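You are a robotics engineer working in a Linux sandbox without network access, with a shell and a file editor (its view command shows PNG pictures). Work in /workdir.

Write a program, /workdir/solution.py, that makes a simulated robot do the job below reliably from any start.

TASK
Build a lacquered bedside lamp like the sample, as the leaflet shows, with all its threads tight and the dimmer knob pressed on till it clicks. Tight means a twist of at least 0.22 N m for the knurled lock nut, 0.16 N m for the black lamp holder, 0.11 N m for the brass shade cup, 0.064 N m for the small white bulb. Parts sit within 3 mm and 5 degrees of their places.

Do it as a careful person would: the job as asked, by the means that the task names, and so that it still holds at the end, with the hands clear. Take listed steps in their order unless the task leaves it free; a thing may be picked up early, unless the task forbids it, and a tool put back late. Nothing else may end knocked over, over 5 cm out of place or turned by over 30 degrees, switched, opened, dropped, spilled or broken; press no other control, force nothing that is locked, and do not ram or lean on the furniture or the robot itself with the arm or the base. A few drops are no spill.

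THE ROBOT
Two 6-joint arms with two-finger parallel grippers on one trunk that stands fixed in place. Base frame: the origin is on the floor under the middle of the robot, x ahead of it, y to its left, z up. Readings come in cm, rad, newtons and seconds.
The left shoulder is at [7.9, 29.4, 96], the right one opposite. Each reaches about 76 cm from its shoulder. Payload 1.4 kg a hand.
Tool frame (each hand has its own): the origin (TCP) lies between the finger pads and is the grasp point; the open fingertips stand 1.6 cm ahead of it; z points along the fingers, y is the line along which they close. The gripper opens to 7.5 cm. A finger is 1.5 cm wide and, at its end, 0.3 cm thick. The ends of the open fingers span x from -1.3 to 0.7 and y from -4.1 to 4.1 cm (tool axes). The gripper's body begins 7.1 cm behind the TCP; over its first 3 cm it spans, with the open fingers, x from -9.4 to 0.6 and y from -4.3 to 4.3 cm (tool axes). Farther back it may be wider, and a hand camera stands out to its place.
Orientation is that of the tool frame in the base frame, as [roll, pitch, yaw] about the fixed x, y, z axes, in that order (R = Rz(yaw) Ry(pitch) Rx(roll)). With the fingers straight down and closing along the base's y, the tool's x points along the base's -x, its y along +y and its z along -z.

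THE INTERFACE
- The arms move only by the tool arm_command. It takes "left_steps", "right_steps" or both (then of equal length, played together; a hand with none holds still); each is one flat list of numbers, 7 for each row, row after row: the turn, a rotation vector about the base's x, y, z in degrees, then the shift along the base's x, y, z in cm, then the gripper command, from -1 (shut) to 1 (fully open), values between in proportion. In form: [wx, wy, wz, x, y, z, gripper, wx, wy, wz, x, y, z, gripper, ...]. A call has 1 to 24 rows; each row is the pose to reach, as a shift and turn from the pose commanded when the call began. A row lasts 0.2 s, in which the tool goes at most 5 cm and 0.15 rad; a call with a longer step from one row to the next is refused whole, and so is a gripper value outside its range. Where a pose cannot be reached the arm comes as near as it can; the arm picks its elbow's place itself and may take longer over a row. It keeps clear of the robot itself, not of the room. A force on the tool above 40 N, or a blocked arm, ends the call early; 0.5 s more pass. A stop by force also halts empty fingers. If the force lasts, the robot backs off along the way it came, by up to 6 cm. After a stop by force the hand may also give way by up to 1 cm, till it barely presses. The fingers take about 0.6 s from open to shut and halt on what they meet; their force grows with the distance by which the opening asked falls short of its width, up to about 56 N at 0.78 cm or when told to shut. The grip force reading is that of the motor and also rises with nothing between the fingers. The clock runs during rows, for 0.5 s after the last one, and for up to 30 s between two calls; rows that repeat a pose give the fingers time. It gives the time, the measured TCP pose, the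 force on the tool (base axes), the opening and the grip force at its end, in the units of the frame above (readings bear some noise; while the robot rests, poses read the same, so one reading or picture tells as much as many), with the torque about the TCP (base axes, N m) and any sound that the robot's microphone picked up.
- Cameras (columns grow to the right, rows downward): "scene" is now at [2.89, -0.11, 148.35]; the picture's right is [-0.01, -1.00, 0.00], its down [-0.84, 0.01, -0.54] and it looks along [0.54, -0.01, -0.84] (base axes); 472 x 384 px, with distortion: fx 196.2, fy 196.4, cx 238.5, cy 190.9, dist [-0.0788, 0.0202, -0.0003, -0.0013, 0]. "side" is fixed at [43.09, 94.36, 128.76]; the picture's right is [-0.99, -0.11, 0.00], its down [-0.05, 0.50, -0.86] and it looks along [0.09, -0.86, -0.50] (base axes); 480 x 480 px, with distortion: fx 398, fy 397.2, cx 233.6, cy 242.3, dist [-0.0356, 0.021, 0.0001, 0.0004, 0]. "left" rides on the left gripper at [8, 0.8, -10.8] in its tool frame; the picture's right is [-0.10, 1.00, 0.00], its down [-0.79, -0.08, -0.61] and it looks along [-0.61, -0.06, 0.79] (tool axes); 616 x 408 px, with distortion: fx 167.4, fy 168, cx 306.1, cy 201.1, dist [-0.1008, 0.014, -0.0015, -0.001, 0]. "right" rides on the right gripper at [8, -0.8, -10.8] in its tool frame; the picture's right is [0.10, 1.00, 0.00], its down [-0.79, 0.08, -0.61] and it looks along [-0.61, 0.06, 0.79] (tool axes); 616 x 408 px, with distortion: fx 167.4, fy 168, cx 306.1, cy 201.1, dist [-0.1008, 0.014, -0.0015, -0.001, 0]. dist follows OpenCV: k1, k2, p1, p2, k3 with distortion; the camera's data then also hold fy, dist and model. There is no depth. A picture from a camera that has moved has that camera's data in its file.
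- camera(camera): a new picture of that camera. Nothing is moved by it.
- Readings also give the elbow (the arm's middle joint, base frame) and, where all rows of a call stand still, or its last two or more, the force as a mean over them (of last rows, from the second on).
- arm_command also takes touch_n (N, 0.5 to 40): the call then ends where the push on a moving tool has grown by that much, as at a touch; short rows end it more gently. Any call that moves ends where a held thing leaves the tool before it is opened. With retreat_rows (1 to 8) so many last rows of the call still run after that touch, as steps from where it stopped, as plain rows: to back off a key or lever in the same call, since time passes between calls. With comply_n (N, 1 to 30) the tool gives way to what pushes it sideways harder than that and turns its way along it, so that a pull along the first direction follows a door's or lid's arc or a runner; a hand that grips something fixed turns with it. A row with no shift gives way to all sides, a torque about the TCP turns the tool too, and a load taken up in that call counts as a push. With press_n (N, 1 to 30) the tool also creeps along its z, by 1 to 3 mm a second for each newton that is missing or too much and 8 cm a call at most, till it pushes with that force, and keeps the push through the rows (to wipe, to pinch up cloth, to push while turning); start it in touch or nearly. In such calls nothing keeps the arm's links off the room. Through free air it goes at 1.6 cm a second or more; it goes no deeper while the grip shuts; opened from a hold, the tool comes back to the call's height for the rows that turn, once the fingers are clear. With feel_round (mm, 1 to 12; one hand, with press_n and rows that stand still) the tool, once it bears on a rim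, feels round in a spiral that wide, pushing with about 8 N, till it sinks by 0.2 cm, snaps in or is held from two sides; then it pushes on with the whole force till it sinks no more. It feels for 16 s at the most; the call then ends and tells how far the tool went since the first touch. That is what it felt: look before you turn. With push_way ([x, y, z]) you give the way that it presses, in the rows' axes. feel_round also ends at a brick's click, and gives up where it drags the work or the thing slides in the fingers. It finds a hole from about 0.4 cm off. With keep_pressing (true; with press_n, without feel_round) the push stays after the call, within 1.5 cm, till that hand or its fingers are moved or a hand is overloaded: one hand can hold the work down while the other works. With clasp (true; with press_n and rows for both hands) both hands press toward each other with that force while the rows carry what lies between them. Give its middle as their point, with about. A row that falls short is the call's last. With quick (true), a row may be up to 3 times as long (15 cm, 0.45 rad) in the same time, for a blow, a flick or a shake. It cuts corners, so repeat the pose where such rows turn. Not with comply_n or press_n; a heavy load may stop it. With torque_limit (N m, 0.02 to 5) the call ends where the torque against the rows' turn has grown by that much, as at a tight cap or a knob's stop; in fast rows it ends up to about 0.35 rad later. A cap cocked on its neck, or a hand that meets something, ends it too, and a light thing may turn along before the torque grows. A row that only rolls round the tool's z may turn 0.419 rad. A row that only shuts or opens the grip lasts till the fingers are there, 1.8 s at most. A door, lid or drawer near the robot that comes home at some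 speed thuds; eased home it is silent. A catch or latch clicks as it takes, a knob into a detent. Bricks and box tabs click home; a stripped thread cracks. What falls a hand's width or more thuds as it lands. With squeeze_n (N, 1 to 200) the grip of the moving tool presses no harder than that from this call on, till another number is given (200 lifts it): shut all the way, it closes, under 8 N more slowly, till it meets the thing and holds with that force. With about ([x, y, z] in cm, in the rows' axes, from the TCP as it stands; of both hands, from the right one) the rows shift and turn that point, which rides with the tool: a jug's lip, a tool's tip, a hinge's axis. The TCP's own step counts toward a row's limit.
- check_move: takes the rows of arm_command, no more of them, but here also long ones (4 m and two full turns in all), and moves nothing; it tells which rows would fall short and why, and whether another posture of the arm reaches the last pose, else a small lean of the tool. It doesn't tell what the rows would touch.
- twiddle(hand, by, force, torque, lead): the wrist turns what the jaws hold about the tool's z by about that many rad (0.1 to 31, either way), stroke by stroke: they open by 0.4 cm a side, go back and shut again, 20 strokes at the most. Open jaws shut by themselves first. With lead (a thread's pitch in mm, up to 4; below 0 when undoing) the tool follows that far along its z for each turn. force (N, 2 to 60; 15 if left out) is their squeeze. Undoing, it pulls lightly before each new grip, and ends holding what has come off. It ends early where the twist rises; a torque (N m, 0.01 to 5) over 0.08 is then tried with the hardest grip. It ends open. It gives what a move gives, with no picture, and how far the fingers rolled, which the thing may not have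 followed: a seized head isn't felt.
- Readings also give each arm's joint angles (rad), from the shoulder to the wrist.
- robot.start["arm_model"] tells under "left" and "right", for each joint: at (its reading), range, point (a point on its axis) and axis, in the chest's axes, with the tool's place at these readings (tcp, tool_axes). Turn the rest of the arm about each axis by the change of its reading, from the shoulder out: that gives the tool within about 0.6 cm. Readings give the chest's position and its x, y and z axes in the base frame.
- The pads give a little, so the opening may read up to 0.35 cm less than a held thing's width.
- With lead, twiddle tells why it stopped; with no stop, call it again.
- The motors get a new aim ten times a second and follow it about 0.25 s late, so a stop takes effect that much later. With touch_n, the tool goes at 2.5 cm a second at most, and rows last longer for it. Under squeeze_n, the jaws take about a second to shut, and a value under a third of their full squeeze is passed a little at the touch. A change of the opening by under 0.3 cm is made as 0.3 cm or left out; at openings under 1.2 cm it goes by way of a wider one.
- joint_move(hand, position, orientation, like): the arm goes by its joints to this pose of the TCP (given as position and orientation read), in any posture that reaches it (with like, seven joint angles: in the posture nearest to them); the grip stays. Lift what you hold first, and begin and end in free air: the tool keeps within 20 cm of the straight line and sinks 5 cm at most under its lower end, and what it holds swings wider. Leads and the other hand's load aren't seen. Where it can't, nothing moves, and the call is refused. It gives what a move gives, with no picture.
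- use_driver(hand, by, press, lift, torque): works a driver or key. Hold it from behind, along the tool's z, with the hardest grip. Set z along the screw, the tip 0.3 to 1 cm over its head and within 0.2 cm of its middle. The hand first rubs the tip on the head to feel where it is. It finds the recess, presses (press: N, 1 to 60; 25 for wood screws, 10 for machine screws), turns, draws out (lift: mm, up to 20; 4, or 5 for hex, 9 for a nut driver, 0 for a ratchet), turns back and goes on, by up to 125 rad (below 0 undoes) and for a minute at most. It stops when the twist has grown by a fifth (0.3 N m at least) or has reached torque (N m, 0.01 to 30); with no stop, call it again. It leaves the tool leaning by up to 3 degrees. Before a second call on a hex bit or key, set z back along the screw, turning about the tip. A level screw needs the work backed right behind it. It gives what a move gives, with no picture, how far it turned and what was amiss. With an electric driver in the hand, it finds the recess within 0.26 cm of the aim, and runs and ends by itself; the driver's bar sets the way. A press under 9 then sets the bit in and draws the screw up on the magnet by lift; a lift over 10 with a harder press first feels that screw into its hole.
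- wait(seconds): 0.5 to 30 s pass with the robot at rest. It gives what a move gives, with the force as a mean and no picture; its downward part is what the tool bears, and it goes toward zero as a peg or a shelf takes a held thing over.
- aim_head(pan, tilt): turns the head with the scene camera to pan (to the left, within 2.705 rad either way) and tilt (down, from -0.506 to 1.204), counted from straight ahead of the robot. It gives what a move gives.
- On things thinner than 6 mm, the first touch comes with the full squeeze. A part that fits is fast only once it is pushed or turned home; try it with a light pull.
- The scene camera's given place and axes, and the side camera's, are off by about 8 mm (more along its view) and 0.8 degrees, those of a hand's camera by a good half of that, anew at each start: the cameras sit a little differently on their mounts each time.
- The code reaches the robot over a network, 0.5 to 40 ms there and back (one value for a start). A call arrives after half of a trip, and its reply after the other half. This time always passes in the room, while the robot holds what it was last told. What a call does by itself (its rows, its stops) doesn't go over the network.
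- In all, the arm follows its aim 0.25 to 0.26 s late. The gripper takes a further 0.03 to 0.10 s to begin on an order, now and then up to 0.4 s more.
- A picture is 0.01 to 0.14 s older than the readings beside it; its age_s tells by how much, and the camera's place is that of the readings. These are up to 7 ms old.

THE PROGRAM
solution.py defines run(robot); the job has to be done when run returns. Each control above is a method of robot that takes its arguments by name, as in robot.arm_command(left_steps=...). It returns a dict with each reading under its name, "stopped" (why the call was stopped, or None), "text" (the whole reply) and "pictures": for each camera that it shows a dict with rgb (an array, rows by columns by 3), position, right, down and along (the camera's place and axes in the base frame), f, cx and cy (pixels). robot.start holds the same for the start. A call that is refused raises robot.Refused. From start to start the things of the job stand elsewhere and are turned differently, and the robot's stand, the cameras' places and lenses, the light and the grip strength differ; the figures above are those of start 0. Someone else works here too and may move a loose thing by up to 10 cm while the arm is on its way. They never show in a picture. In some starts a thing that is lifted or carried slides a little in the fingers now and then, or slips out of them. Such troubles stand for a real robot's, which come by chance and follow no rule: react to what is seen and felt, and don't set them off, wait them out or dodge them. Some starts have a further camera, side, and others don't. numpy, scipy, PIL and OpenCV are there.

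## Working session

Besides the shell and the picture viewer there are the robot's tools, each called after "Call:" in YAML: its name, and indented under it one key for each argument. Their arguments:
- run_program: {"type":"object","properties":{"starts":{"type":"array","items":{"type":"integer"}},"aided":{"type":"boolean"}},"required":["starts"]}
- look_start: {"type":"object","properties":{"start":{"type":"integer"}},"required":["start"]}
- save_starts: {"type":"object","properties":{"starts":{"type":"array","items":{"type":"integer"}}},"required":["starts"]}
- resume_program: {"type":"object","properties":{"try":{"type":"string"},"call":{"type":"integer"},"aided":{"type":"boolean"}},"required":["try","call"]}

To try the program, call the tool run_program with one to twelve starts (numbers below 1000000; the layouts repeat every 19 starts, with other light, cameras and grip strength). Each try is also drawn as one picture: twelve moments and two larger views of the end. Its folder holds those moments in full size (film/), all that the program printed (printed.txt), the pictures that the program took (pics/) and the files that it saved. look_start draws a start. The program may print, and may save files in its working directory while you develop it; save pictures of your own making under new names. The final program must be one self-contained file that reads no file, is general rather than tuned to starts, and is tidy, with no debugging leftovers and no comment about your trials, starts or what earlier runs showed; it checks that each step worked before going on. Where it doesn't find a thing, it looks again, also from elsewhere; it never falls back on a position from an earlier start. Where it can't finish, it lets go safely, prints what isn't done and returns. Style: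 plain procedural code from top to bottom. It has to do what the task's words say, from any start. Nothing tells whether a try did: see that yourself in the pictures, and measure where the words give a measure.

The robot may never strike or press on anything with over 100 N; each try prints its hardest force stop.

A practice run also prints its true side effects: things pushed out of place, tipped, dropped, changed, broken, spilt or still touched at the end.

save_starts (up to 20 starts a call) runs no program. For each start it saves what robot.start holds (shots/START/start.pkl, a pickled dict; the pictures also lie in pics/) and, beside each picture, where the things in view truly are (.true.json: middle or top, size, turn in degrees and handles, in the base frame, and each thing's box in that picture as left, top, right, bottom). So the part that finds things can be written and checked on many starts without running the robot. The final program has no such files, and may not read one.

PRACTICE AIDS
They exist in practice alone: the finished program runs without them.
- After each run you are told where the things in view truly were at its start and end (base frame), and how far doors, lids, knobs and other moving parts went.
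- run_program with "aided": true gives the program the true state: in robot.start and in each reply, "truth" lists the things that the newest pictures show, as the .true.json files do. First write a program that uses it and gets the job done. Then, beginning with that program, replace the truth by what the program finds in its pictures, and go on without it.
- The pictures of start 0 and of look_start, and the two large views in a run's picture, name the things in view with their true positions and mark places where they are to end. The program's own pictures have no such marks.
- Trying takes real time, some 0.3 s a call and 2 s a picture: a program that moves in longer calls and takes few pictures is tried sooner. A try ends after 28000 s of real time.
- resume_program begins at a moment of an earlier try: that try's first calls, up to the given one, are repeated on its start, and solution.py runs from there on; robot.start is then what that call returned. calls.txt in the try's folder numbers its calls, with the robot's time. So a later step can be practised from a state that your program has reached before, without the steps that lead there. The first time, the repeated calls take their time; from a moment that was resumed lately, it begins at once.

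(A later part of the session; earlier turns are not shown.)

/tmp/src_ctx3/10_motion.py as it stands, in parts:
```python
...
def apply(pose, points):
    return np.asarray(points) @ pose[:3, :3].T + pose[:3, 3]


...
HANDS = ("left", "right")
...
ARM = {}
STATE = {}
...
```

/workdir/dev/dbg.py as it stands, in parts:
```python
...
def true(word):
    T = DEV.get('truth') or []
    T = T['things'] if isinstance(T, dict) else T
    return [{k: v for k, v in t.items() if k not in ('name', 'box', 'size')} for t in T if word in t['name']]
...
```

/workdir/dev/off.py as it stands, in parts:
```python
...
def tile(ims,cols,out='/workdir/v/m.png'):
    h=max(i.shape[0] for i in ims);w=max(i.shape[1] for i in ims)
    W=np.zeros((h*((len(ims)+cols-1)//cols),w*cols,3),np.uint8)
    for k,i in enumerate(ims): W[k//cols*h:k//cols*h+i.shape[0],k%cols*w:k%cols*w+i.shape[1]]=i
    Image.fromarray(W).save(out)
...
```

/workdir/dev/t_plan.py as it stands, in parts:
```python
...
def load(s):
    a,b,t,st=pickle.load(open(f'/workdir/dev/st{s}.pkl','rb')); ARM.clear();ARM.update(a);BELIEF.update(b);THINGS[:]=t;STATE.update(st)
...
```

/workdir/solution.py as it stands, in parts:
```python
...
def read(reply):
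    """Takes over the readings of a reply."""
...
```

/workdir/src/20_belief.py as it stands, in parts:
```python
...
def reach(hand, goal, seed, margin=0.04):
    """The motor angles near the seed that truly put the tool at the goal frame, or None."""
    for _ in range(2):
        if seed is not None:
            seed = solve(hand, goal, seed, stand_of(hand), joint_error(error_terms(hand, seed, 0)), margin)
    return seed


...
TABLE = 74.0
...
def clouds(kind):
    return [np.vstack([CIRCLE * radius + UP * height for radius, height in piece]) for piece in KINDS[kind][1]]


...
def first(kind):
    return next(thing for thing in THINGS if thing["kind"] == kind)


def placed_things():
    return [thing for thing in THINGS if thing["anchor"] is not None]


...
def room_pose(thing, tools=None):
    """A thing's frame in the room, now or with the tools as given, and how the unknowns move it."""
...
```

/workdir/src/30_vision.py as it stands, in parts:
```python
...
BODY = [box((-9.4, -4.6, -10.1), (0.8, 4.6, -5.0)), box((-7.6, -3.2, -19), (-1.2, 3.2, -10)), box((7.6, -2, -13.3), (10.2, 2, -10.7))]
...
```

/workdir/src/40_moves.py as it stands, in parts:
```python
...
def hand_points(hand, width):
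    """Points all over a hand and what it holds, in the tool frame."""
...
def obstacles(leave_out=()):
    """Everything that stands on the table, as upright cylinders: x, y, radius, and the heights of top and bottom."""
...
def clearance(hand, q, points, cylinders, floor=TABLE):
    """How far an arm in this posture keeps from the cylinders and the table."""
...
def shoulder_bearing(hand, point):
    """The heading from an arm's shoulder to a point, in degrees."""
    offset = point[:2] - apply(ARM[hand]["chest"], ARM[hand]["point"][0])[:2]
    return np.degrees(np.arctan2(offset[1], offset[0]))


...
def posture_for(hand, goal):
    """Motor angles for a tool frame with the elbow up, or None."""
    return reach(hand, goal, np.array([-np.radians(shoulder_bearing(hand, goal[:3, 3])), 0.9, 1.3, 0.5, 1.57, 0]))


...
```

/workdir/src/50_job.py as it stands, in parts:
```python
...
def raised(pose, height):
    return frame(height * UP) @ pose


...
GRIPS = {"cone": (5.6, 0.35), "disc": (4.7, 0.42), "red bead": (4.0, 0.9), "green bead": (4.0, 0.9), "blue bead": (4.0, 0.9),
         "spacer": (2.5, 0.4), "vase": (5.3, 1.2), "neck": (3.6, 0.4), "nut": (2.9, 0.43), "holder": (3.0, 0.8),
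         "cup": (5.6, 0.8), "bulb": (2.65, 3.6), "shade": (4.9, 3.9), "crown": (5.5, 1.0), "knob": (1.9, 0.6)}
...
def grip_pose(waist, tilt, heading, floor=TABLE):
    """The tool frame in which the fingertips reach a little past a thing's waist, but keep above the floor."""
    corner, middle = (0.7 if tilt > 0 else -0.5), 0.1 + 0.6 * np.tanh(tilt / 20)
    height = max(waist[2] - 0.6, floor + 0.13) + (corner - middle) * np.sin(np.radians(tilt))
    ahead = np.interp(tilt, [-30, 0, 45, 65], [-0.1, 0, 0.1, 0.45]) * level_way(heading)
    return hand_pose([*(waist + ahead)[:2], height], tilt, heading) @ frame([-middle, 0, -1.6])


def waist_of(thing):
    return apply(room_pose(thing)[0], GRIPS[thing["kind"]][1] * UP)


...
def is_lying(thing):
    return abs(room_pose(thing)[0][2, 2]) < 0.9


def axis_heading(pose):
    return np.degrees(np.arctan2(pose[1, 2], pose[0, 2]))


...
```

```bash
cd /workdir && cat dev/dbg.py dev/m3.py dev/t_plan.py dev/off.py dev/build.py dev/crop.py dev/t_survey.py; ls runs
```

```text
import pickle, time, glob, os
np.set_printoptions(precision=2, suppress=True, linewidth=220)
LOG = []
DEV = dict(calls=0, level=1, shots=0, t0=time.time(), full=open('full.txt', 'w'))
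def log(*a, level=1):
    a = [tuple(round(float(y), 2) if isinstance(y, (float, np.floating)) else y for y in x) if isinstance(x, tuple) else round(float(x), 2) if isinstance(x, (float, np.floating)) else x for x in a]
    print(DEV['calls'], *a, file=DEV['full'], flush=True)
    if level <= DEV['level']: print(*a)
def wrap(robot):
    class W:
        start = robot.start
        Refused = robot.Refused
        def __getattr__(self, name):
            def f(**kw):
                r = getattr(robot, name)(**kw)
                DEV['calls'] += 1
                if r.get('truth'): DEV['truth'] = r['truth']
                LOG.append((DEV['calls'], name, kw, {k: v for k, v in r.items() if k not in ('pictures', 'text')}, {h: ARM[h]['command'] for h in ARM}))
                extra = [l for l in r['text'].split('\n') if l and not l.startswith(('left_', 'right_', 'chest', 'head', 't:', 'taken', 'left joints', 'right joints'))]
                if extra: log('   >>', DEV['calls'], name, extra)
                return r
            return f
    return W()
def overlay(p, scale=2):
    im = cv2.resize((p['colours']*190).clip(0,255).astype(np.uint8), None, fx=scale, fy=scale, interpolation=cv2.INTER_CUBIC)
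    ls = [l for t in placed_things() for l in outlines(p, t['kind'], room_pose(t, p['tools'])[0])]
    if p['camera'] in HANDS: ls += [outline(p, apply(p['tools'][p['camera']][0], f)) for f in fingers(p[p['camera']]['width'])]
    for l in ls:
        if l:
            for u in l[1]: cv2.circle(im, tuple(((u+.5)*scale-.5).round().astype(int).tolist()), int(scale>2), (0,255,255), -1)
    return im[::-1, ::-1] if p['camera'] in HANDS else im
def keep_pictures(shown, pictures=None):
    pictures = pictures or shown
    for p in shown:
        cv2.imwrite(f"o{DEV['calls']:04d}{p['camera'][0]}.jpg", overlay(p)[:, :, ::-1], [cv2.IMWRITE_JPEG_QUALITY, 90])
    if DEV.get('save'):
        pickle.dump(([{k: v for k, v in p.items() if k not in ('colours', 'known', 'gaps')} for p in pictures], ARM, BELIEF, THINGS, {k: v for k, v in STATE.items() if k not in ('robot', 'sites')}), open(f"p{DEV['calls']:04d}.pkl", 'wb'))
def checkpoint(tag):
    log('== checkpoint', tag, 'call', DEV['calls'], 't', STATE['reply']['t'], 'real', round(time.time() - DEV['t0']))
    pickle.dump((ARM, BELIEF, THINGS, {k: v for k, v in STATE.items() if k not in ('robot', 'sites')}), open(f"ck{DEV['calls']}.pkl", 'wb'))
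def restore(robot, run, call):
    a, b, t, s = pickle.load(open(f'/workdir/runs/{run}/ck{call}.pkl', 'rb'))
    ARM.update(a); BELIEF.update(b); THINGS[:] = t; STATE.update(s); STATE['robot'] = robot; DEV['calls'] = call
def dump():
    pickle.dump(LOG, open('log.pkl', 'wb'))
def true(word):
    T = DEV.get('truth') or []
    T = T['things'] if isinstance(T, dict) else T
    return [{k: v for k, v in t.items() if k not in ('name', 'box', 'size')} for t in T if word in t['name']]
HALF={'nut':0.43,'holder':1.7,'cup':0.7,'bulb':2.8,'shade':3.9,'crown':1.05,'knob':0.55}
def probe(thing):
    if not DEV.get('probe'): return ''
    STATE['robot'].camera(camera='scene')
    return [(t['centre'], t['yaw'], t['tilt']) for t in true('amber' if thing['kind']=='shade' else thing['kind'].split()[-1])]
def follow_truth(thing):
    if DEV.get('probe') and thing['kind'] in ('cup','bulb'):
        t=probe(thing)
        if t and t[0][0][2]<90: raise RuntimeError('fell')
        if t:
            z=t[0][0][2]-HALF[thing['kind']]-74
            k=THREADS[thing['kind']]
            if thing['kind'] not in DEV: DEV[thing['kind']]=1; THREADS[thing['kind']]=(k[0],z+.015,*k[2:]); thing['anchor']=frame(z*UP)
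            elif abs(z-thing['anchor'][2,3])>0.12: thing['anchor']=frame(z*UP)
def overload(hand,thing,angle,friction):
    if thing['kind'] in DEV.get('overload',()):
        tw=[]
        try:
            for k in range(1,12):
                swing(hand,thing,[angle-2*k+1,angle-2*k],45)
                tw.append(twist_on_lamp(hand)-np.polyval(friction,angle-2*k))
                log('    over',tw[-1],probe(thing))
                if tw[-1]>0.42 or 'crack' in STATE['reply']['text']: break
        except Trouble as t: log(t)
def run(robot):
    robot = wrap(robot); DEV['save'] = True; DEV['level'] = 0; DEV['probe']=True; DEV['windows']=25
    set_up_arms(robot); reset_belief()
    try:
        survey(); checkpoint('survey')
        log('missing', [t['kind'] for t in THINGS if t['anchor'] is None])
        if on_lamp(0)[1]>-2: DEV['overload']=('cup','bulb')
        def shade():
            rim=pose_of(first('cup'))[2,3]+1.4; set_in(first('shade'),rim,rim-1.1,52)
        def crown():
            rim=pose_of(first('shade'))[2,3]+7.8; set_in(first('crown'),rim,rim-0.4,48)
        for name,step in (('knob',lambda:fit_knob(first('knob'))),('holder',lambda:screw_on(first('holder'))),('cup',lambda:screw_on(first('cup'))),('bulb',lambda:screw_on(first('bulb'))),('shade',shade),('crown',crown)):
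            DEV['sinks']=3 if name in('cup','bulb','shade') else 1
            try: step(); checkpoint(name)
            except Trouble as t:
                log('TROUBLE',name,t,level=0)
                if name!='knob': break
                for h in HANDS:
                    if first('knob')['on']==h: lose(first('knob')); set_jaws(h,7.5)
    except RuntimeError as e: print(e)
    finally:
        dump()
import sys; sys.path.insert(0,'/workdir/dev')
from off import *
DEV={}
def log(*a,level=1): pass
def load(s):
    a,b,t,st=pickle.load(open(f'/workdir/dev/st{s}.pkl','rb')); ARM.clear();ARM.update(a);BELIEF.update(b);THINGS[:]=t;STATE.update(st)
if __name__=='__main__':
  for s in map(int,sys.argv[1:]):
    load(s); out=[]; t0=time.time()
    for t in THINGS[:17]:
        k=t['kind']
        if t['anchor'] is None: out.append(k+' MISSING'); continue
        place,liked={'cup':(on_lamp(24.2),44),'bulb':(on_lamp(24.2),75),'shade':(on_lamp(28.5),52),'crown':(on_lamp(30.5),48),'knob':(on_lamp(5,np.array([-4.6,0,0])),50)}.get(k,(on_lamp(21.5),42))
        if k=='knob': pass
        o=grip_options(t); p=plan_grip(t,o,place,liked)
        if p: out.append(f"{k[:4]}:{p[0][0]}{p[1]}/{wrapped(p[2]-shoulder_bearing(p[0],waist_of(t))):.0f}")
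        else:
            try:
                g,tool=plan_shift(t,o); out.append(f"[{k} SHIFT {g[0][0]}{g[1]}/{wrapped(g[2]-shoulder_bearing(g[0],waist_of(t))):.0f} {waist_of(t)[:2].round()}->{tool[:3,3].round()}]")
            except Trouble as e: out.append(f"[{k} NONE {len(o)} {waist_of(t)[:2].round()}]")
        lose(t)
    print(s,on_lamp(0)[:2].round(),*out,round(time.time()-t0))
"""offline harness: loads src/*.py, replays pictures of a logged run"""
import sys, glob, pickle, json, time
sys.path.insert(0,'/workdir/dev')
for f in sorted(glob.glob('/workdir/src/*.py')): exec(compile(open(f).read(),f,'exec'),globals())
from camlib import truth
from PIL import Image
np.set_printoptions(precision=3,suppress=True,linewidth=220)
class Fake:
    pass
def survey_pictures(s):
    L=pickle.load(open(glob.glob(f'/workdir/runs/00[89]_start{s}')[0]+'/log.pkl','rb'))
    r=Fake(); r.start=L['start']; ARM.clear(); THINGS.clear(); STATE.clear(); STATE['calibrated']=False
    set_up_arms(r); reset_belief(); pics=[]
    for name,kw,rep in L['log']:
        if name=='camera': pics.append(develop(rep['pictures'][kw['camera']],kw['camera']))
        else: read(rep)
    return pics
def tile(ims,cols,out='/workdir/v/m.png'):
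    h=max(i.shape[0] for i in ims);w=max(i.shape[1] for i in ims)
    W=np.zeros((h*((len(ims)+cols-1)//cols),w*cols,3),np.uint8)
    for k,i in enumerate(ims): W[k//cols*h:k//cols*h+i.shape[0],k%cols*w:k%cols*w+i.shape[1]]=i
    Image.fromarray(W).save(out)
COL=dict(red=(255,0,0),yellow=(255,255,0),green=(0,255,0),blue=(0,0,255),black=(255,0,255),white=(0,255,255))
def kind_of(n):
    for k in KINDS:
        if k in n and not (k=='shade' and 'amber' not in n): return k
def check(s):
    P=[];Q=[];bad=[]
    for T in truth(s):
        k=kind_of(T['name']);c=np.array(T['centre'][:2])
        cand=[apply(pose_of(t),[0,0,2.8*(k=='bulb')])[:2] for t in placed_things() if t['kind']==k]
        d=[np.linalg.norm(p-c) for p in cand]
        if not d or min(d)>3: bad.append(k);continue
        P.append(cand[np.argmin(d)]);Q.append(c)
    P=np.array(P);Q=np.array(Q);A=np.c_[np.tile(np.eye(2),(len(P),1)),((P-P.mean(0))[:,::-1]*[-1,1]).ravel(),(P-P.mean(0)).ravel()]
    x=np.linalg.lstsq(A,(Q-P).ravel(),rcond=None)[0];e=(Q-P).ravel()-A@x
    return bad+[t['kind'] for t in THINGS if t['anchor'] is None],x,np.abs(e).max().round(2),e.std().round(3)
def draw(p,scale=1):
    im=cv2.resize((p['colours']*190).clip(0,255).astype(np.uint8),None,fx=scale,fy=scale,interpolation=cv2.INTER_CUBIC)
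    ls=[l for t in placed_things() for l in outlines(p,t['kind'],room_pose(t,p["tools"])[0])]
    if p['camera'] in HANDS: ls+=[outline(p,apply(p['tools'][p['camera']][0],f)) for f in fingers(p[p['camera']]['width'])]
    for l in ls:
        if l:
            for u in l[1]: cv2.circle(im,tuple(((u+.5)*scale-.5).round().astype(int).tolist()),int(scale>2),(0,255,255),-1)
    return im[::-1,::-1] if p['camera'] in HANDS else im
def load_state(f):
    """loads pNNNN.pkl: returns pictures, restores the state"""
    pics,a,b,t,s=pickle.load(open(f,'rb'))
    ARM.clear();ARM.update(a);BELIEF.update(b);THINGS[:]=t;STATE.update(s)
    for p in pics: p['colours']=p['rgb'].astype(np.float32)/ARM.get(p['camera'],STATE)['white']
    return pics
def rect(p,P,half=2.5,n=300,marks=(),gain=190,grid=False):
    """upright view of the plane through P facing the camera; marks: list of 3D point arrays"""
    C=p['pose'][:3,3];d=P-C;D=np.linalg.norm(d);d=d/D
    r=np.cross(d,[0,0,1]);r/=np.linalg.norm(r);u=np.cross(d,r)
    g=np.linspace(-half,half,n);X,Y=np.meshgrid(g,g)
    uv=project(p,P+X[...,None]*r+Y[...,None]*u).astype(np.float32)
    im=(cv2.remap(p['colours'],uv[...,0],uv[...,1],cv2.INTER_CUBIC)*gain).clip(0,255).astype(np.uint8)
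    for M in marks:
        M=np.atleast_2d(M);V=(M-C)*(D/((M-C)@d))[:,None]+C-P
        for x,y in zip(V@r,V@u): cv2.circle(im,(int(round((x/half+1)*(n-1)/2)),int(round((y/half+1)*(n-1)/2))),1,(0,255,255),-1)
    return im
def marks_of(p,t):
    return [l[0] for l in outlines(p,t['kind'],room_pose(t,p['tools'])[0]) if l]
def log(*a,level=1): print(*a)
"""python3 dev/build.py [main.py] : dev build with that main; without: the final build"""
import sys, glob, re
src=''.join(open(f).read() for f in sorted(glob.glob('/workdir/src/*.py')))
if len(sys.argv)>1:
    src+=open('/workdir/dev/dbg.py').read()+'\n'+open(sys.argv[1]).read()
else:
    src=''.join(l for l in src.splitlines(True) if not l.rstrip().endswith('#D'))
compile(src,'solution.py','exec')
open('/workdir/solution.py','w').write(src)
"""crop.py cols x0 y0 x1 y1 scale files... -> v/m.png"""
import sys, cv2, numpy as np
cols,x0,y0,x1,y1=map(int,sys.argv[1:6]);s=float(sys.argv[6]);ims=[]
for f in sys.argv[7:]:
    im=cv2.resize(cv2.imread(f)[y0:y1,x0:x1],None,fx=s,fy=s,interpolation=cv2.INTER_AREA if s<1 else cv2.INTER_CUBIC)
    cv2.putText(im,f.split('/')[-1][:-4],(3,14),0,.5,(255,255,255),1);ims.append(im)
h=max(i.shape[0] for i in ims);w=max(i.shape[1] for i in ims)
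W=np.zeros((h*((len(ims)+cols-1)//cols),w*cols,3),np.uint8)
for k,i in enumerate(ims): W[k//cols*h:k//cols*h+i.shape[0],k%cols*w:k%cols*w+i.shape[1]]=i
cv2.imwrite('/workdir/v/m.png',W)
exec(open('/workdir/dev/off.py').read())
for s in map(int,sys.argv[1:]):
    t=time.time();pics=survey_pictures(s);first_sight(pics)
    print('start',s,round(time.time()-t),*check(s),'bulb',round(float(STATE['bulb score']),2))
    m=[]
    for site in STATE['sites']:
        sc=sorted([(round(float(v[0]),2),k) for k,v in site.items() if k in KINDS],reverse=True)
        used=any(np.linalg.norm(pose_of(t)[:2,3]-site['place'][:2])<1 for t in placed_things())
        if (used and (sc[0][0]<.45 or len(sc)>1 and sc[1][0]>.7*sc[0][0])) or (not used and sc[0][0]>.2): m.append(('' if used else 'X')+str(sc[:2]))
    print('    ',*m)
    for p in pics: p.pop('known',None)
    pickle.dump((pics,THINGS,BELIEF,ARM),open(f'/tmp/sv{s}.pkl','wb'))
002_start0
003_start0
004_start0
005_start0
006_start0
007_start1
008_start0
009_start1
009_start10
009_start11
009_start12
009_start2
009_start3
009_start4
009_start5
009_start6
009_start7
009_start8
009_start9
010_start0
011_start0
012_start0
013_start0
014_start0
015_start0
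016_start0
017_start0
017_start2
017_start3
017_start5
017_start6
017_start7
018_start0
019_start0
020_start0
021_start0
```

View /workdir/start0/pics/000_scene.png

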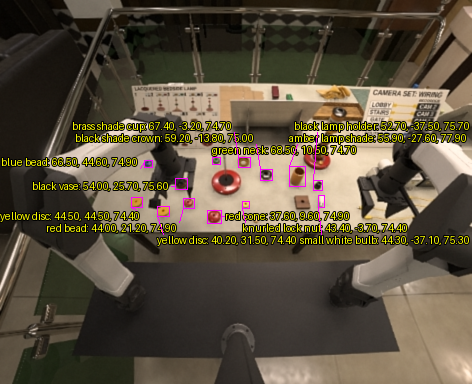

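```bash
cd /workdir && cat > /tmp/far.py <<'E'
import sys; sys.path.insert(0,'/workdir/dev')
from t_plan import *
for s,k in ((1,'vase'),(4,'neck'),(5,'nut'),(9,'bulb'),(0,'crown'),(0,'cup'),(0,'neck')):
    load(s); t=first(k); w=waist_of(t); print(s,k,w,is_lying(t) and axis_heading(room_pose(t)[0]))
    cyl=obstacles([t['name']])
    for hand in HANDS:
        b=shoulder_bearing(hand,w); sh=apply(ARM[hand]['chest'],ARM[hand]['point'][1])
        pts=hand_points(hand,min(GRIPS[k][0]+1.8,7.5))
        print('  ',hand,round(b),np.linalg.norm((w-sh)[:2]).round(1))
        for tilt in range(36,64,3):
            tool=grip_pose(w,tilt,b); gap=apply(tool,np.vstack(BODY))[:,2].min()-TABLE
            low=posture_for(hand,tool); high=reach(hand,raised(tool,4),low)
            if low is not None: print('     ',tilt,'gap',gap.round(2),'wr',np.linalg.norm(apply(tool,[-4,0,-13])-sh).round(1),low.round(2),high is not None and high[2].round(2),clearance(hand,low,pts,cyl,0).round(2))
print(ARM['left']['range'],ARM['left']['point'])
E
python3 /tmp/far.py
```

```text
1 vase [70.138 -0.214 75.2  ] False
   left -25 68.9
      57 gap -0.67 wr 60.3 [ 0.43  1.47  0.57  0.1   1.53 -0.02] 0.59 -1.22
      60 gap -1.48 wr 59.8 [ 0.43  1.41  0.72 -0.06  1.53 -0.02] 0.75 -1.23
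      63 gap -2.28 wr 59.4 [ 0.43  1.38  0.83 -0.19  1.53 -0.02] 0.86 -1.14
   right 25 69.6
      60 gap -1.48 wr 60.5 [ 0.42  1.54  0.46  0.15  1.55 -0.05] 0.51 -1.14
      63 gap -2.28 wr 60.1 [ 0.42  1.47  0.65 -0.02  1.55 -0.05] 0.69 -1.09
4 neck [68.687  3.169 74.4  ] False
   left -23 66.2
      48 gap 1.3 wr 59.3 [0.41 1.52 0.36 0.41 1.57 0.03] False -0.34
      51 gap 0.49 wr 58.7 [0.41 1.39 0.66 0.19 1.57 0.03] 0.65 -0.86
      54 gap -0.33 wr 58.2 [0.41 1.34 0.81 0.04 1.57 0.03] 0.81 -0.97
      57 gap -1.14 wr 57.7 [ 0.41  1.3   0.92 -0.09  1.57  0.03] 0.93 -1.12
      60 gap -1.95 wr 57.3 [ 0.41  1.28  1.01 -0.21  1.57  0.03] 1.03 -1.07
      63 gap -2.75 wr 56.9 [ 0.41  1.27  1.08 -0.32  1.57  0.03] 1.11 -0.91
   right 28 70.0
      54 gap -0.33 wr 61.9 [ 0.48  1.55  0.38  0.25  1.57 -0.02] 0.39 -1.19
      57 gap -1.14 wr 61.4 [ 0.48  1.44  0.63  0.05  1.57 -0.02] 0.65 -1.19
      60 gap -1.95 wr 61.0 [ 0.48  1.4   0.77 -0.1   1.57 -0.02] 0.79 -1.23
      63 gap -2.75 wr 60.5 [ 0.48  1.37  0.87 -0.22  1.57 -0.02] 0.9 -1.25
5 nut [69.81  -8.824 74.43 ] False
   left -31 72.7
   right 18 65.3
      48 gap 1.3 wr 58.3 [ 0.34  1.41  0.6   0.27  1.61 -0.03] 0.57 0.04
      51 gap 0.49 wr 57.8 [ 0.34  1.34  0.77  0.11  1.61 -0.03] 0.76 0.04
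      54 gap -0.33 wr 57.3 [ 0.34  1.3   0.89 -0.02  1.61 -0.03] 0.89 0.04
      57 gap -1.14 wr 56.8 [ 0.34  1.27  0.99 -0.15  1.61 -0.03] 1.0 0.04
      60 gap -1.95 wr 56.3 [ 0.34  1.26  1.07 -0.26  1.61 -0.03] 1.09 0.04
      63 gap -2.75 wr 55.9 [ 0.34  1.25  1.14 -0.37  1.61 -0.03] 1.16 -0.27
9 bulb [65.263 -8.448 75.3  ] -83.99999999999999
   left -33 68.7
      54 gap 0.24 wr 60.5 [ 0.57  1.56  0.33  0.27  1.54 -0.02] 0.32 -2.26
      57 gap -0.57 wr 60.0 [ 0.57  1.44  0.62  0.05  1.54 -0.02] 0.63 -2.16
      60 gap -1.38 wr 59.6 [ 0.57  1.39  0.76 -0.1   1.54 -0.02] 0.78 -1.87
      63 gap -2.18 wr 59.1 [ 0.57  1.37  0.86 -0.22  1.54 -0.02] 0.89 -2.07
   right 20 61.1
      36 gap 5.07 wr 56.8 [0.34 1.34 0.62 0.54 1.58 0.02] 0.53 -0.11
      39 gap 4.28 wr 56.1 [0.34 1.25 0.82 0.38 1.58 0.02] 0.77 -0.14
      42 gap 3.48 wr 55.4 [0.34 1.19 0.96 0.24 1.58 0.02] 0.93 -0.16
      45 gap 2.68 wr 54.7 [0.34 1.15 1.08 0.11 1.58 0.02] 1.06 -0.2
      48 gap 1.87 wr 54.1 [ 0.34  1.12  1.18 -0.01  1.58  0.02] 1.16 -0.19
      51 gap 1.06 wr 53.6 [ 0.34  1.1   1.26 -0.12  1.58  0.02] 1.25 -0.18
      54 gap 0.24 wr 53.1 [ 0.34  1.08  1.33 -0.24  1.58  0.02] 1.33 -0.17
      57 gap -0.57 wr 52.6 [ 0.34  1.08  1.4  -0.34  1.58  0.02] 1.4 -0.16
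      60 gap -1.38 wr 52.1 [ 0.34  1.07  1.45 -0.45  1.58  0.02] 1.46 -0.15
      63 gap -2.18 wr 51.7 [ 0.34  1.08  1.5  -0.55  1.58  0.02] 1.52 -0.14
0 crown [ 58.889 -14.375  75.   ] False
   left -40 67.2
      51 gap 0.76 wr 59.7 [ 0.68  1.5   0.43  0.36  1.57 -0.  ] 0.41 1.59
      54 gap -0.06 wr 59.1 [ 0.68  1.4   0.67  0.17  1.57 -0.  ] 0.67 1.02
      57 gap -0.87 wr 58.6 [ 0.68  1.35  0.81  0.03  1.57 -0.  ] 0.82 0.59
      60 gap -1.68 wr 58.2 [ 0.68  1.33  0.91 -0.1   1.57  0.  ] 0.93 0.36
      63 gap -2.48 wr 57.8 [ 0.68  1.31  0.99 -0.22  1.57  0.  ] 1.02 0.49
   right 16 53.7
      36 gap 4.77 wr 49.5 [ 0.29  0.91  1.47  0.1   1.53 -0.05] 1.44 4.62
      39 gap 3.98 wr 48.8 [ 0.29  0.88  1.55 -0.    1.53 -0.05] 1.53 4.36
      42 gap 3.18 wr 48.1 [ 0.29  0.86  1.63 -0.11  1.53 -0.05] 1.61 4.28
      45 gap 2.38 wr 47.5 [ 0.29  0.85  1.7  -0.22  1.53 -0.05] 1.68 4.22
      48 gap 1.57 wr 46.9 [ 0.29  0.84  1.76 -0.32  1.53 -0.04] 1.75 4.19
      51 gap 0.76 wr 46.4 [ 0.29  0.84  1.82 -0.43  1.53 -0.04] 1.81 4.12
      54 gap -0.06 wr 45.9 [ 0.29  0.84  1.87 -0.53  1.53 -0.04] 1.87 4.06
      57 gap -0.87 wr 45.4 [ 0.29  0.85  1.91 -0.64  1.53 -0.04] 1.92 4.0
      60 gap -1.68 wr 45.0 [ 0.29  0.86  1.95 -0.74  1.53 -0.04] 1.96 3.96
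      63 gap -2.48 wr 44.6 [ 0.29  0.88  1.99 -0.85  1.53 -0.04] 2.0 3.92
0 cup [67.223 -3.989 74.8  ] False
   left -29 68.1
      54 gap -0.26 wr 60.0 [ 0.49  1.57  0.34  0.34  1.57 -0.  ] 0.36 -2.87
      57 gap -1.07 wr 59.5 [ 0.49  1.45  0.62  0.12  1.57 -0.  ] 0.64 -3.41
      60 gap -1.88 wr 59.1 [ 0.49  1.4   0.76 -0.02  1.57  0.  ] 0.79 -3.57
      63 gap -2.68 wr 58.7 [ 0.49  1.38  0.86 -0.15  1.57  0.  ] 0.89 -3.3
   right 23 65.3
      42 gap 2.98 wr 59.6 [ 0.4   1.4   0.55  0.43  1.53 -0.04] 0.48 2.11
      45 gap 2.18 wr 58.9 [ 0.4   1.31  0.77  0.25  1.53 -0.04] 0.73 1.89
      48 gap 1.37 wr 58.3 [ 0.4   1.26  0.91  0.11  1.53 -0.04] 0.89 1.77
      51 gap 0.56 wr 57.8 [ 0.4   1.22  1.02 -0.01  1.53 -0.04] 1.01 1.73
      54 gap -0.26 wr 57.2 [ 0.4   1.19  1.11 -0.13  1.53 -0.04] 1.11 1.52
      57 gap -1.07 wr 56.7 [ 0.4   1.18  1.18 -0.25  1.53 -0.04] 1.19 1.38
      60 gap -1.88 wr 56.3 [ 0.4   1.17  1.25 -0.36  1.53 -0.04] 1.26 1.33
      63 gap -2.68 wr 55.9 [ 0.4   1.17  1.31 -0.46  1.53 -0.04] 1.33 1.28
0 neck [68.411  9.76  74.4  ] False
   left -18 63.6
      42 gap 2.91 wr 58.0 [ 0.3   1.46  0.43  0.56  1.57 -0.  ] 0.3 1.32
      45 gap 2.11 wr 57.3 [ 0.3   1.34  0.71  0.35  1.57 -0.  ] 0.68 1.1
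      48 gap 1.3 wr 56.7 [ 0.3   1.28  0.86  0.21  1.57 -0.  ] 0.85 0.91
      51 gap 0.49 wr 56.2 [ 0.3   1.25  0.98  0.08  1.57 -0.  ] 0.97 0.83
      54 gap -0.33 wr 55.6 [ 0.3   1.22  1.07 -0.04  1.57 -0.  ] 1.08 0.78
      57 gap -1.14 wr 55.2 [ 0.3   1.2   1.15 -0.16  1.57 -0.  ] 1.16 0.78
      60 gap -1.95 wr 54.7 [ 0.3   1.19  1.22 -0.27  1.57 -0.  ] 1.24 0.77
      63 gap -2.75 wr 54.3 [ 0.3   1.19  1.27 -0.38  1.57  0.  ] 1.3 0.75
   right 32 73.0
[[-2.583  3.019]
 [-1.536  2.059]
 [ 0.035  3.054]
 [-1.536  1.536]
 [ 0.035  3.107]
 [-2.059  2.059]] [[ 6.   30.   -4.09]
 [ 7.9  29.38  0.  ]
 [14.85 27.1  25.37]
 [38.8  19.26 24.49]
 [42.61 18.01 17.12]
 [38.89 19.27 13.56]]
```

```bash
cd /workdir && python3 - <<'E'
import json,glob
for s in range(19):
    f=glob.glob(f'shots/{s}/pics/*scene.true.json') or glob.glob(f'shots/{s}/**/*scene*.true.json',recursive=True)
    T=json.load(open(f[0])); T=T['things'] if isinstance(T,dict) else T
    far=[(t['name'].split()[-1],[round(x) for x in t['centre'][:2]]) for t in T if min((t['centre'][0]-6)**2+(t['centre'][1]-y)**2 for y in (30,-30))>64**2]
    print(s,len(T),far)
E
```

```text
0 16 [('neck', [68, 10]), ('cup', [67, -3])]
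1 16 [('vase', [71, 0])]
2 16 []
3 16 []
4 16 [('neck', [69, 3]), ('holder', [68, -16])]
5 16 [('nut', [72, -9]), ('holder', [67, -1])]
6 16 []
7 16 []
8 16 []
9 16 []
10 16 []
11 16 []
12 16 [('spacer', [64, 1])]
13 16 []
14 16 []
15 16 [('shade', [70, 11])]
16 16 []
17 16 []
18 16 []
```

```bash
cd /workdir && cat > /tmp/far2.py <<'E'
import sys; sys.path.insert(0,'/workdir/dev')
from t_plan import *
ims=[]
for s,k in ((1,'vase'),(4,'neck'),(5,'nut'),(9,'bulb')):
    load(s); im=np.full((420,640,3),255,np.uint8)
    P=lambda x,y:(int(320-y*6),int(420-(x-15)*6))
    for t in placed_things():
        for cloud in clouds(t['kind']):
            pts=apply(room_pose(t)[0],cloud); m=pts[:,:2].mean(0); r=np.linalg.norm(pts[:,:2]-m,axis=1).max()
            cv2.circle(im,P(*m),int(r*6),(255,0,0) if t['kind']==k else (0,0,0),1)
        cv2.putText(im,t['kind'],P(*m),0,.35,(0,0,255),1)
    for c in STATE['clutter']: cv2.circle(im,P(*c[:2]),int(c[2]*6),(0,160,0),1)
    for y in (30,-30): cv2.line(im,P(6,y),P(*waist_of(first(k))[:2]),(200,200,200),1)
    ims.append(im)
tile(ims,2)
E
python3 /tmp/far2.py
```

```text
(no output)
```

View /workdir/v/m.png

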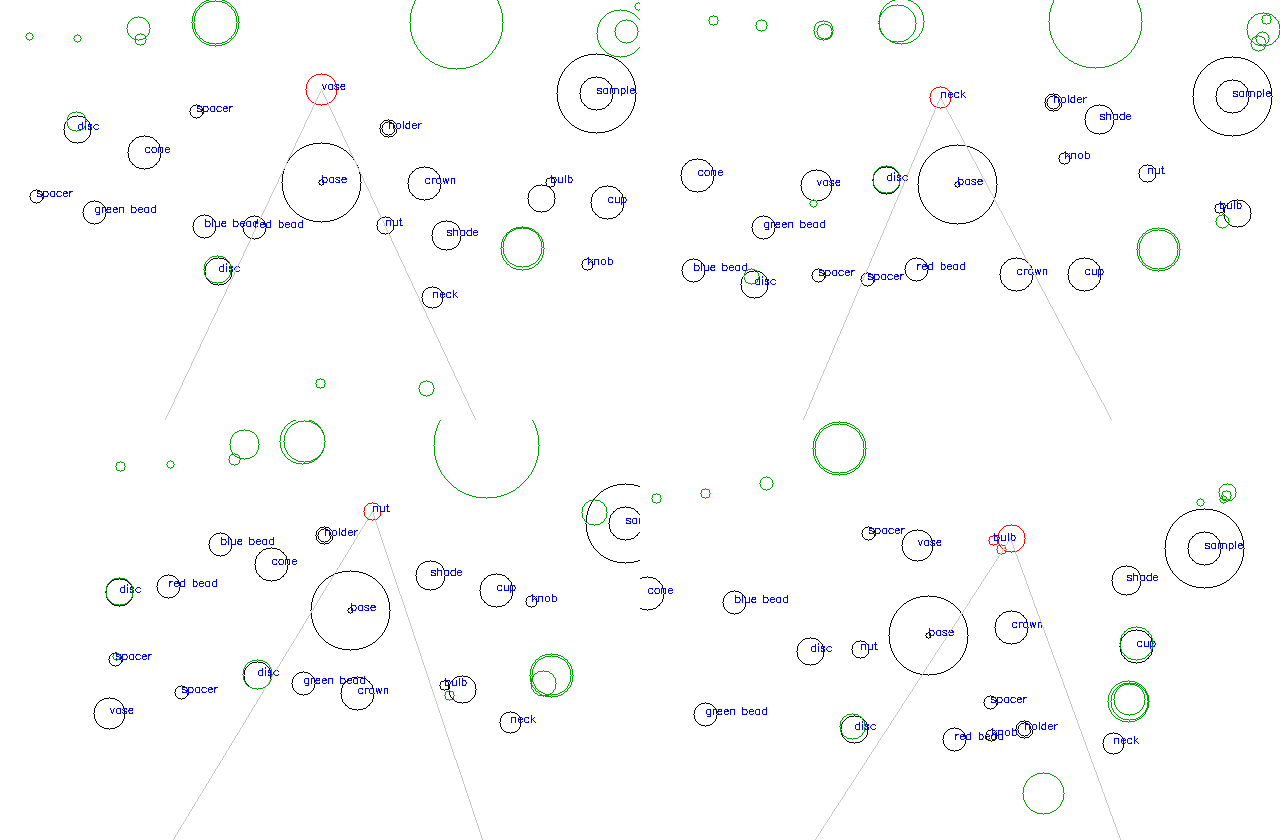

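```bash
cd /workdir && python3 dev/build.py dev/m3.py && (python3 -m pyflakes solution.py 2>&1 | head; python3 - <<'E'
import ast,builtins
src=open('/workdir/solution.py').read(); tree=ast.parse(src)
defined=set(dir(builtins))
for n in ast.walk(tree):
    if isinstance(n,(ast.FunctionDef,ast.ClassDef)): defined.add(n.name)
    elif isinstance(n,ast.Name) and isinstance(n.ctx,ast.Store): defined.add(n.id)
    elif isinstance(n,ast.arg): defined.add(n.arg)
    elif isinstance(n,ast.alias): defined.add((n.asname or n.name).split('.')[0])
    elif isinstance(n,ast.ExceptHandler) and n.name: defined.add(n.name)
print({n.id for n in ast.walk(tree) if isinstance(n,ast.Name) and n.id not in defined})
E
)
```

```text
python3.13: No module named pyflakes
set()
```

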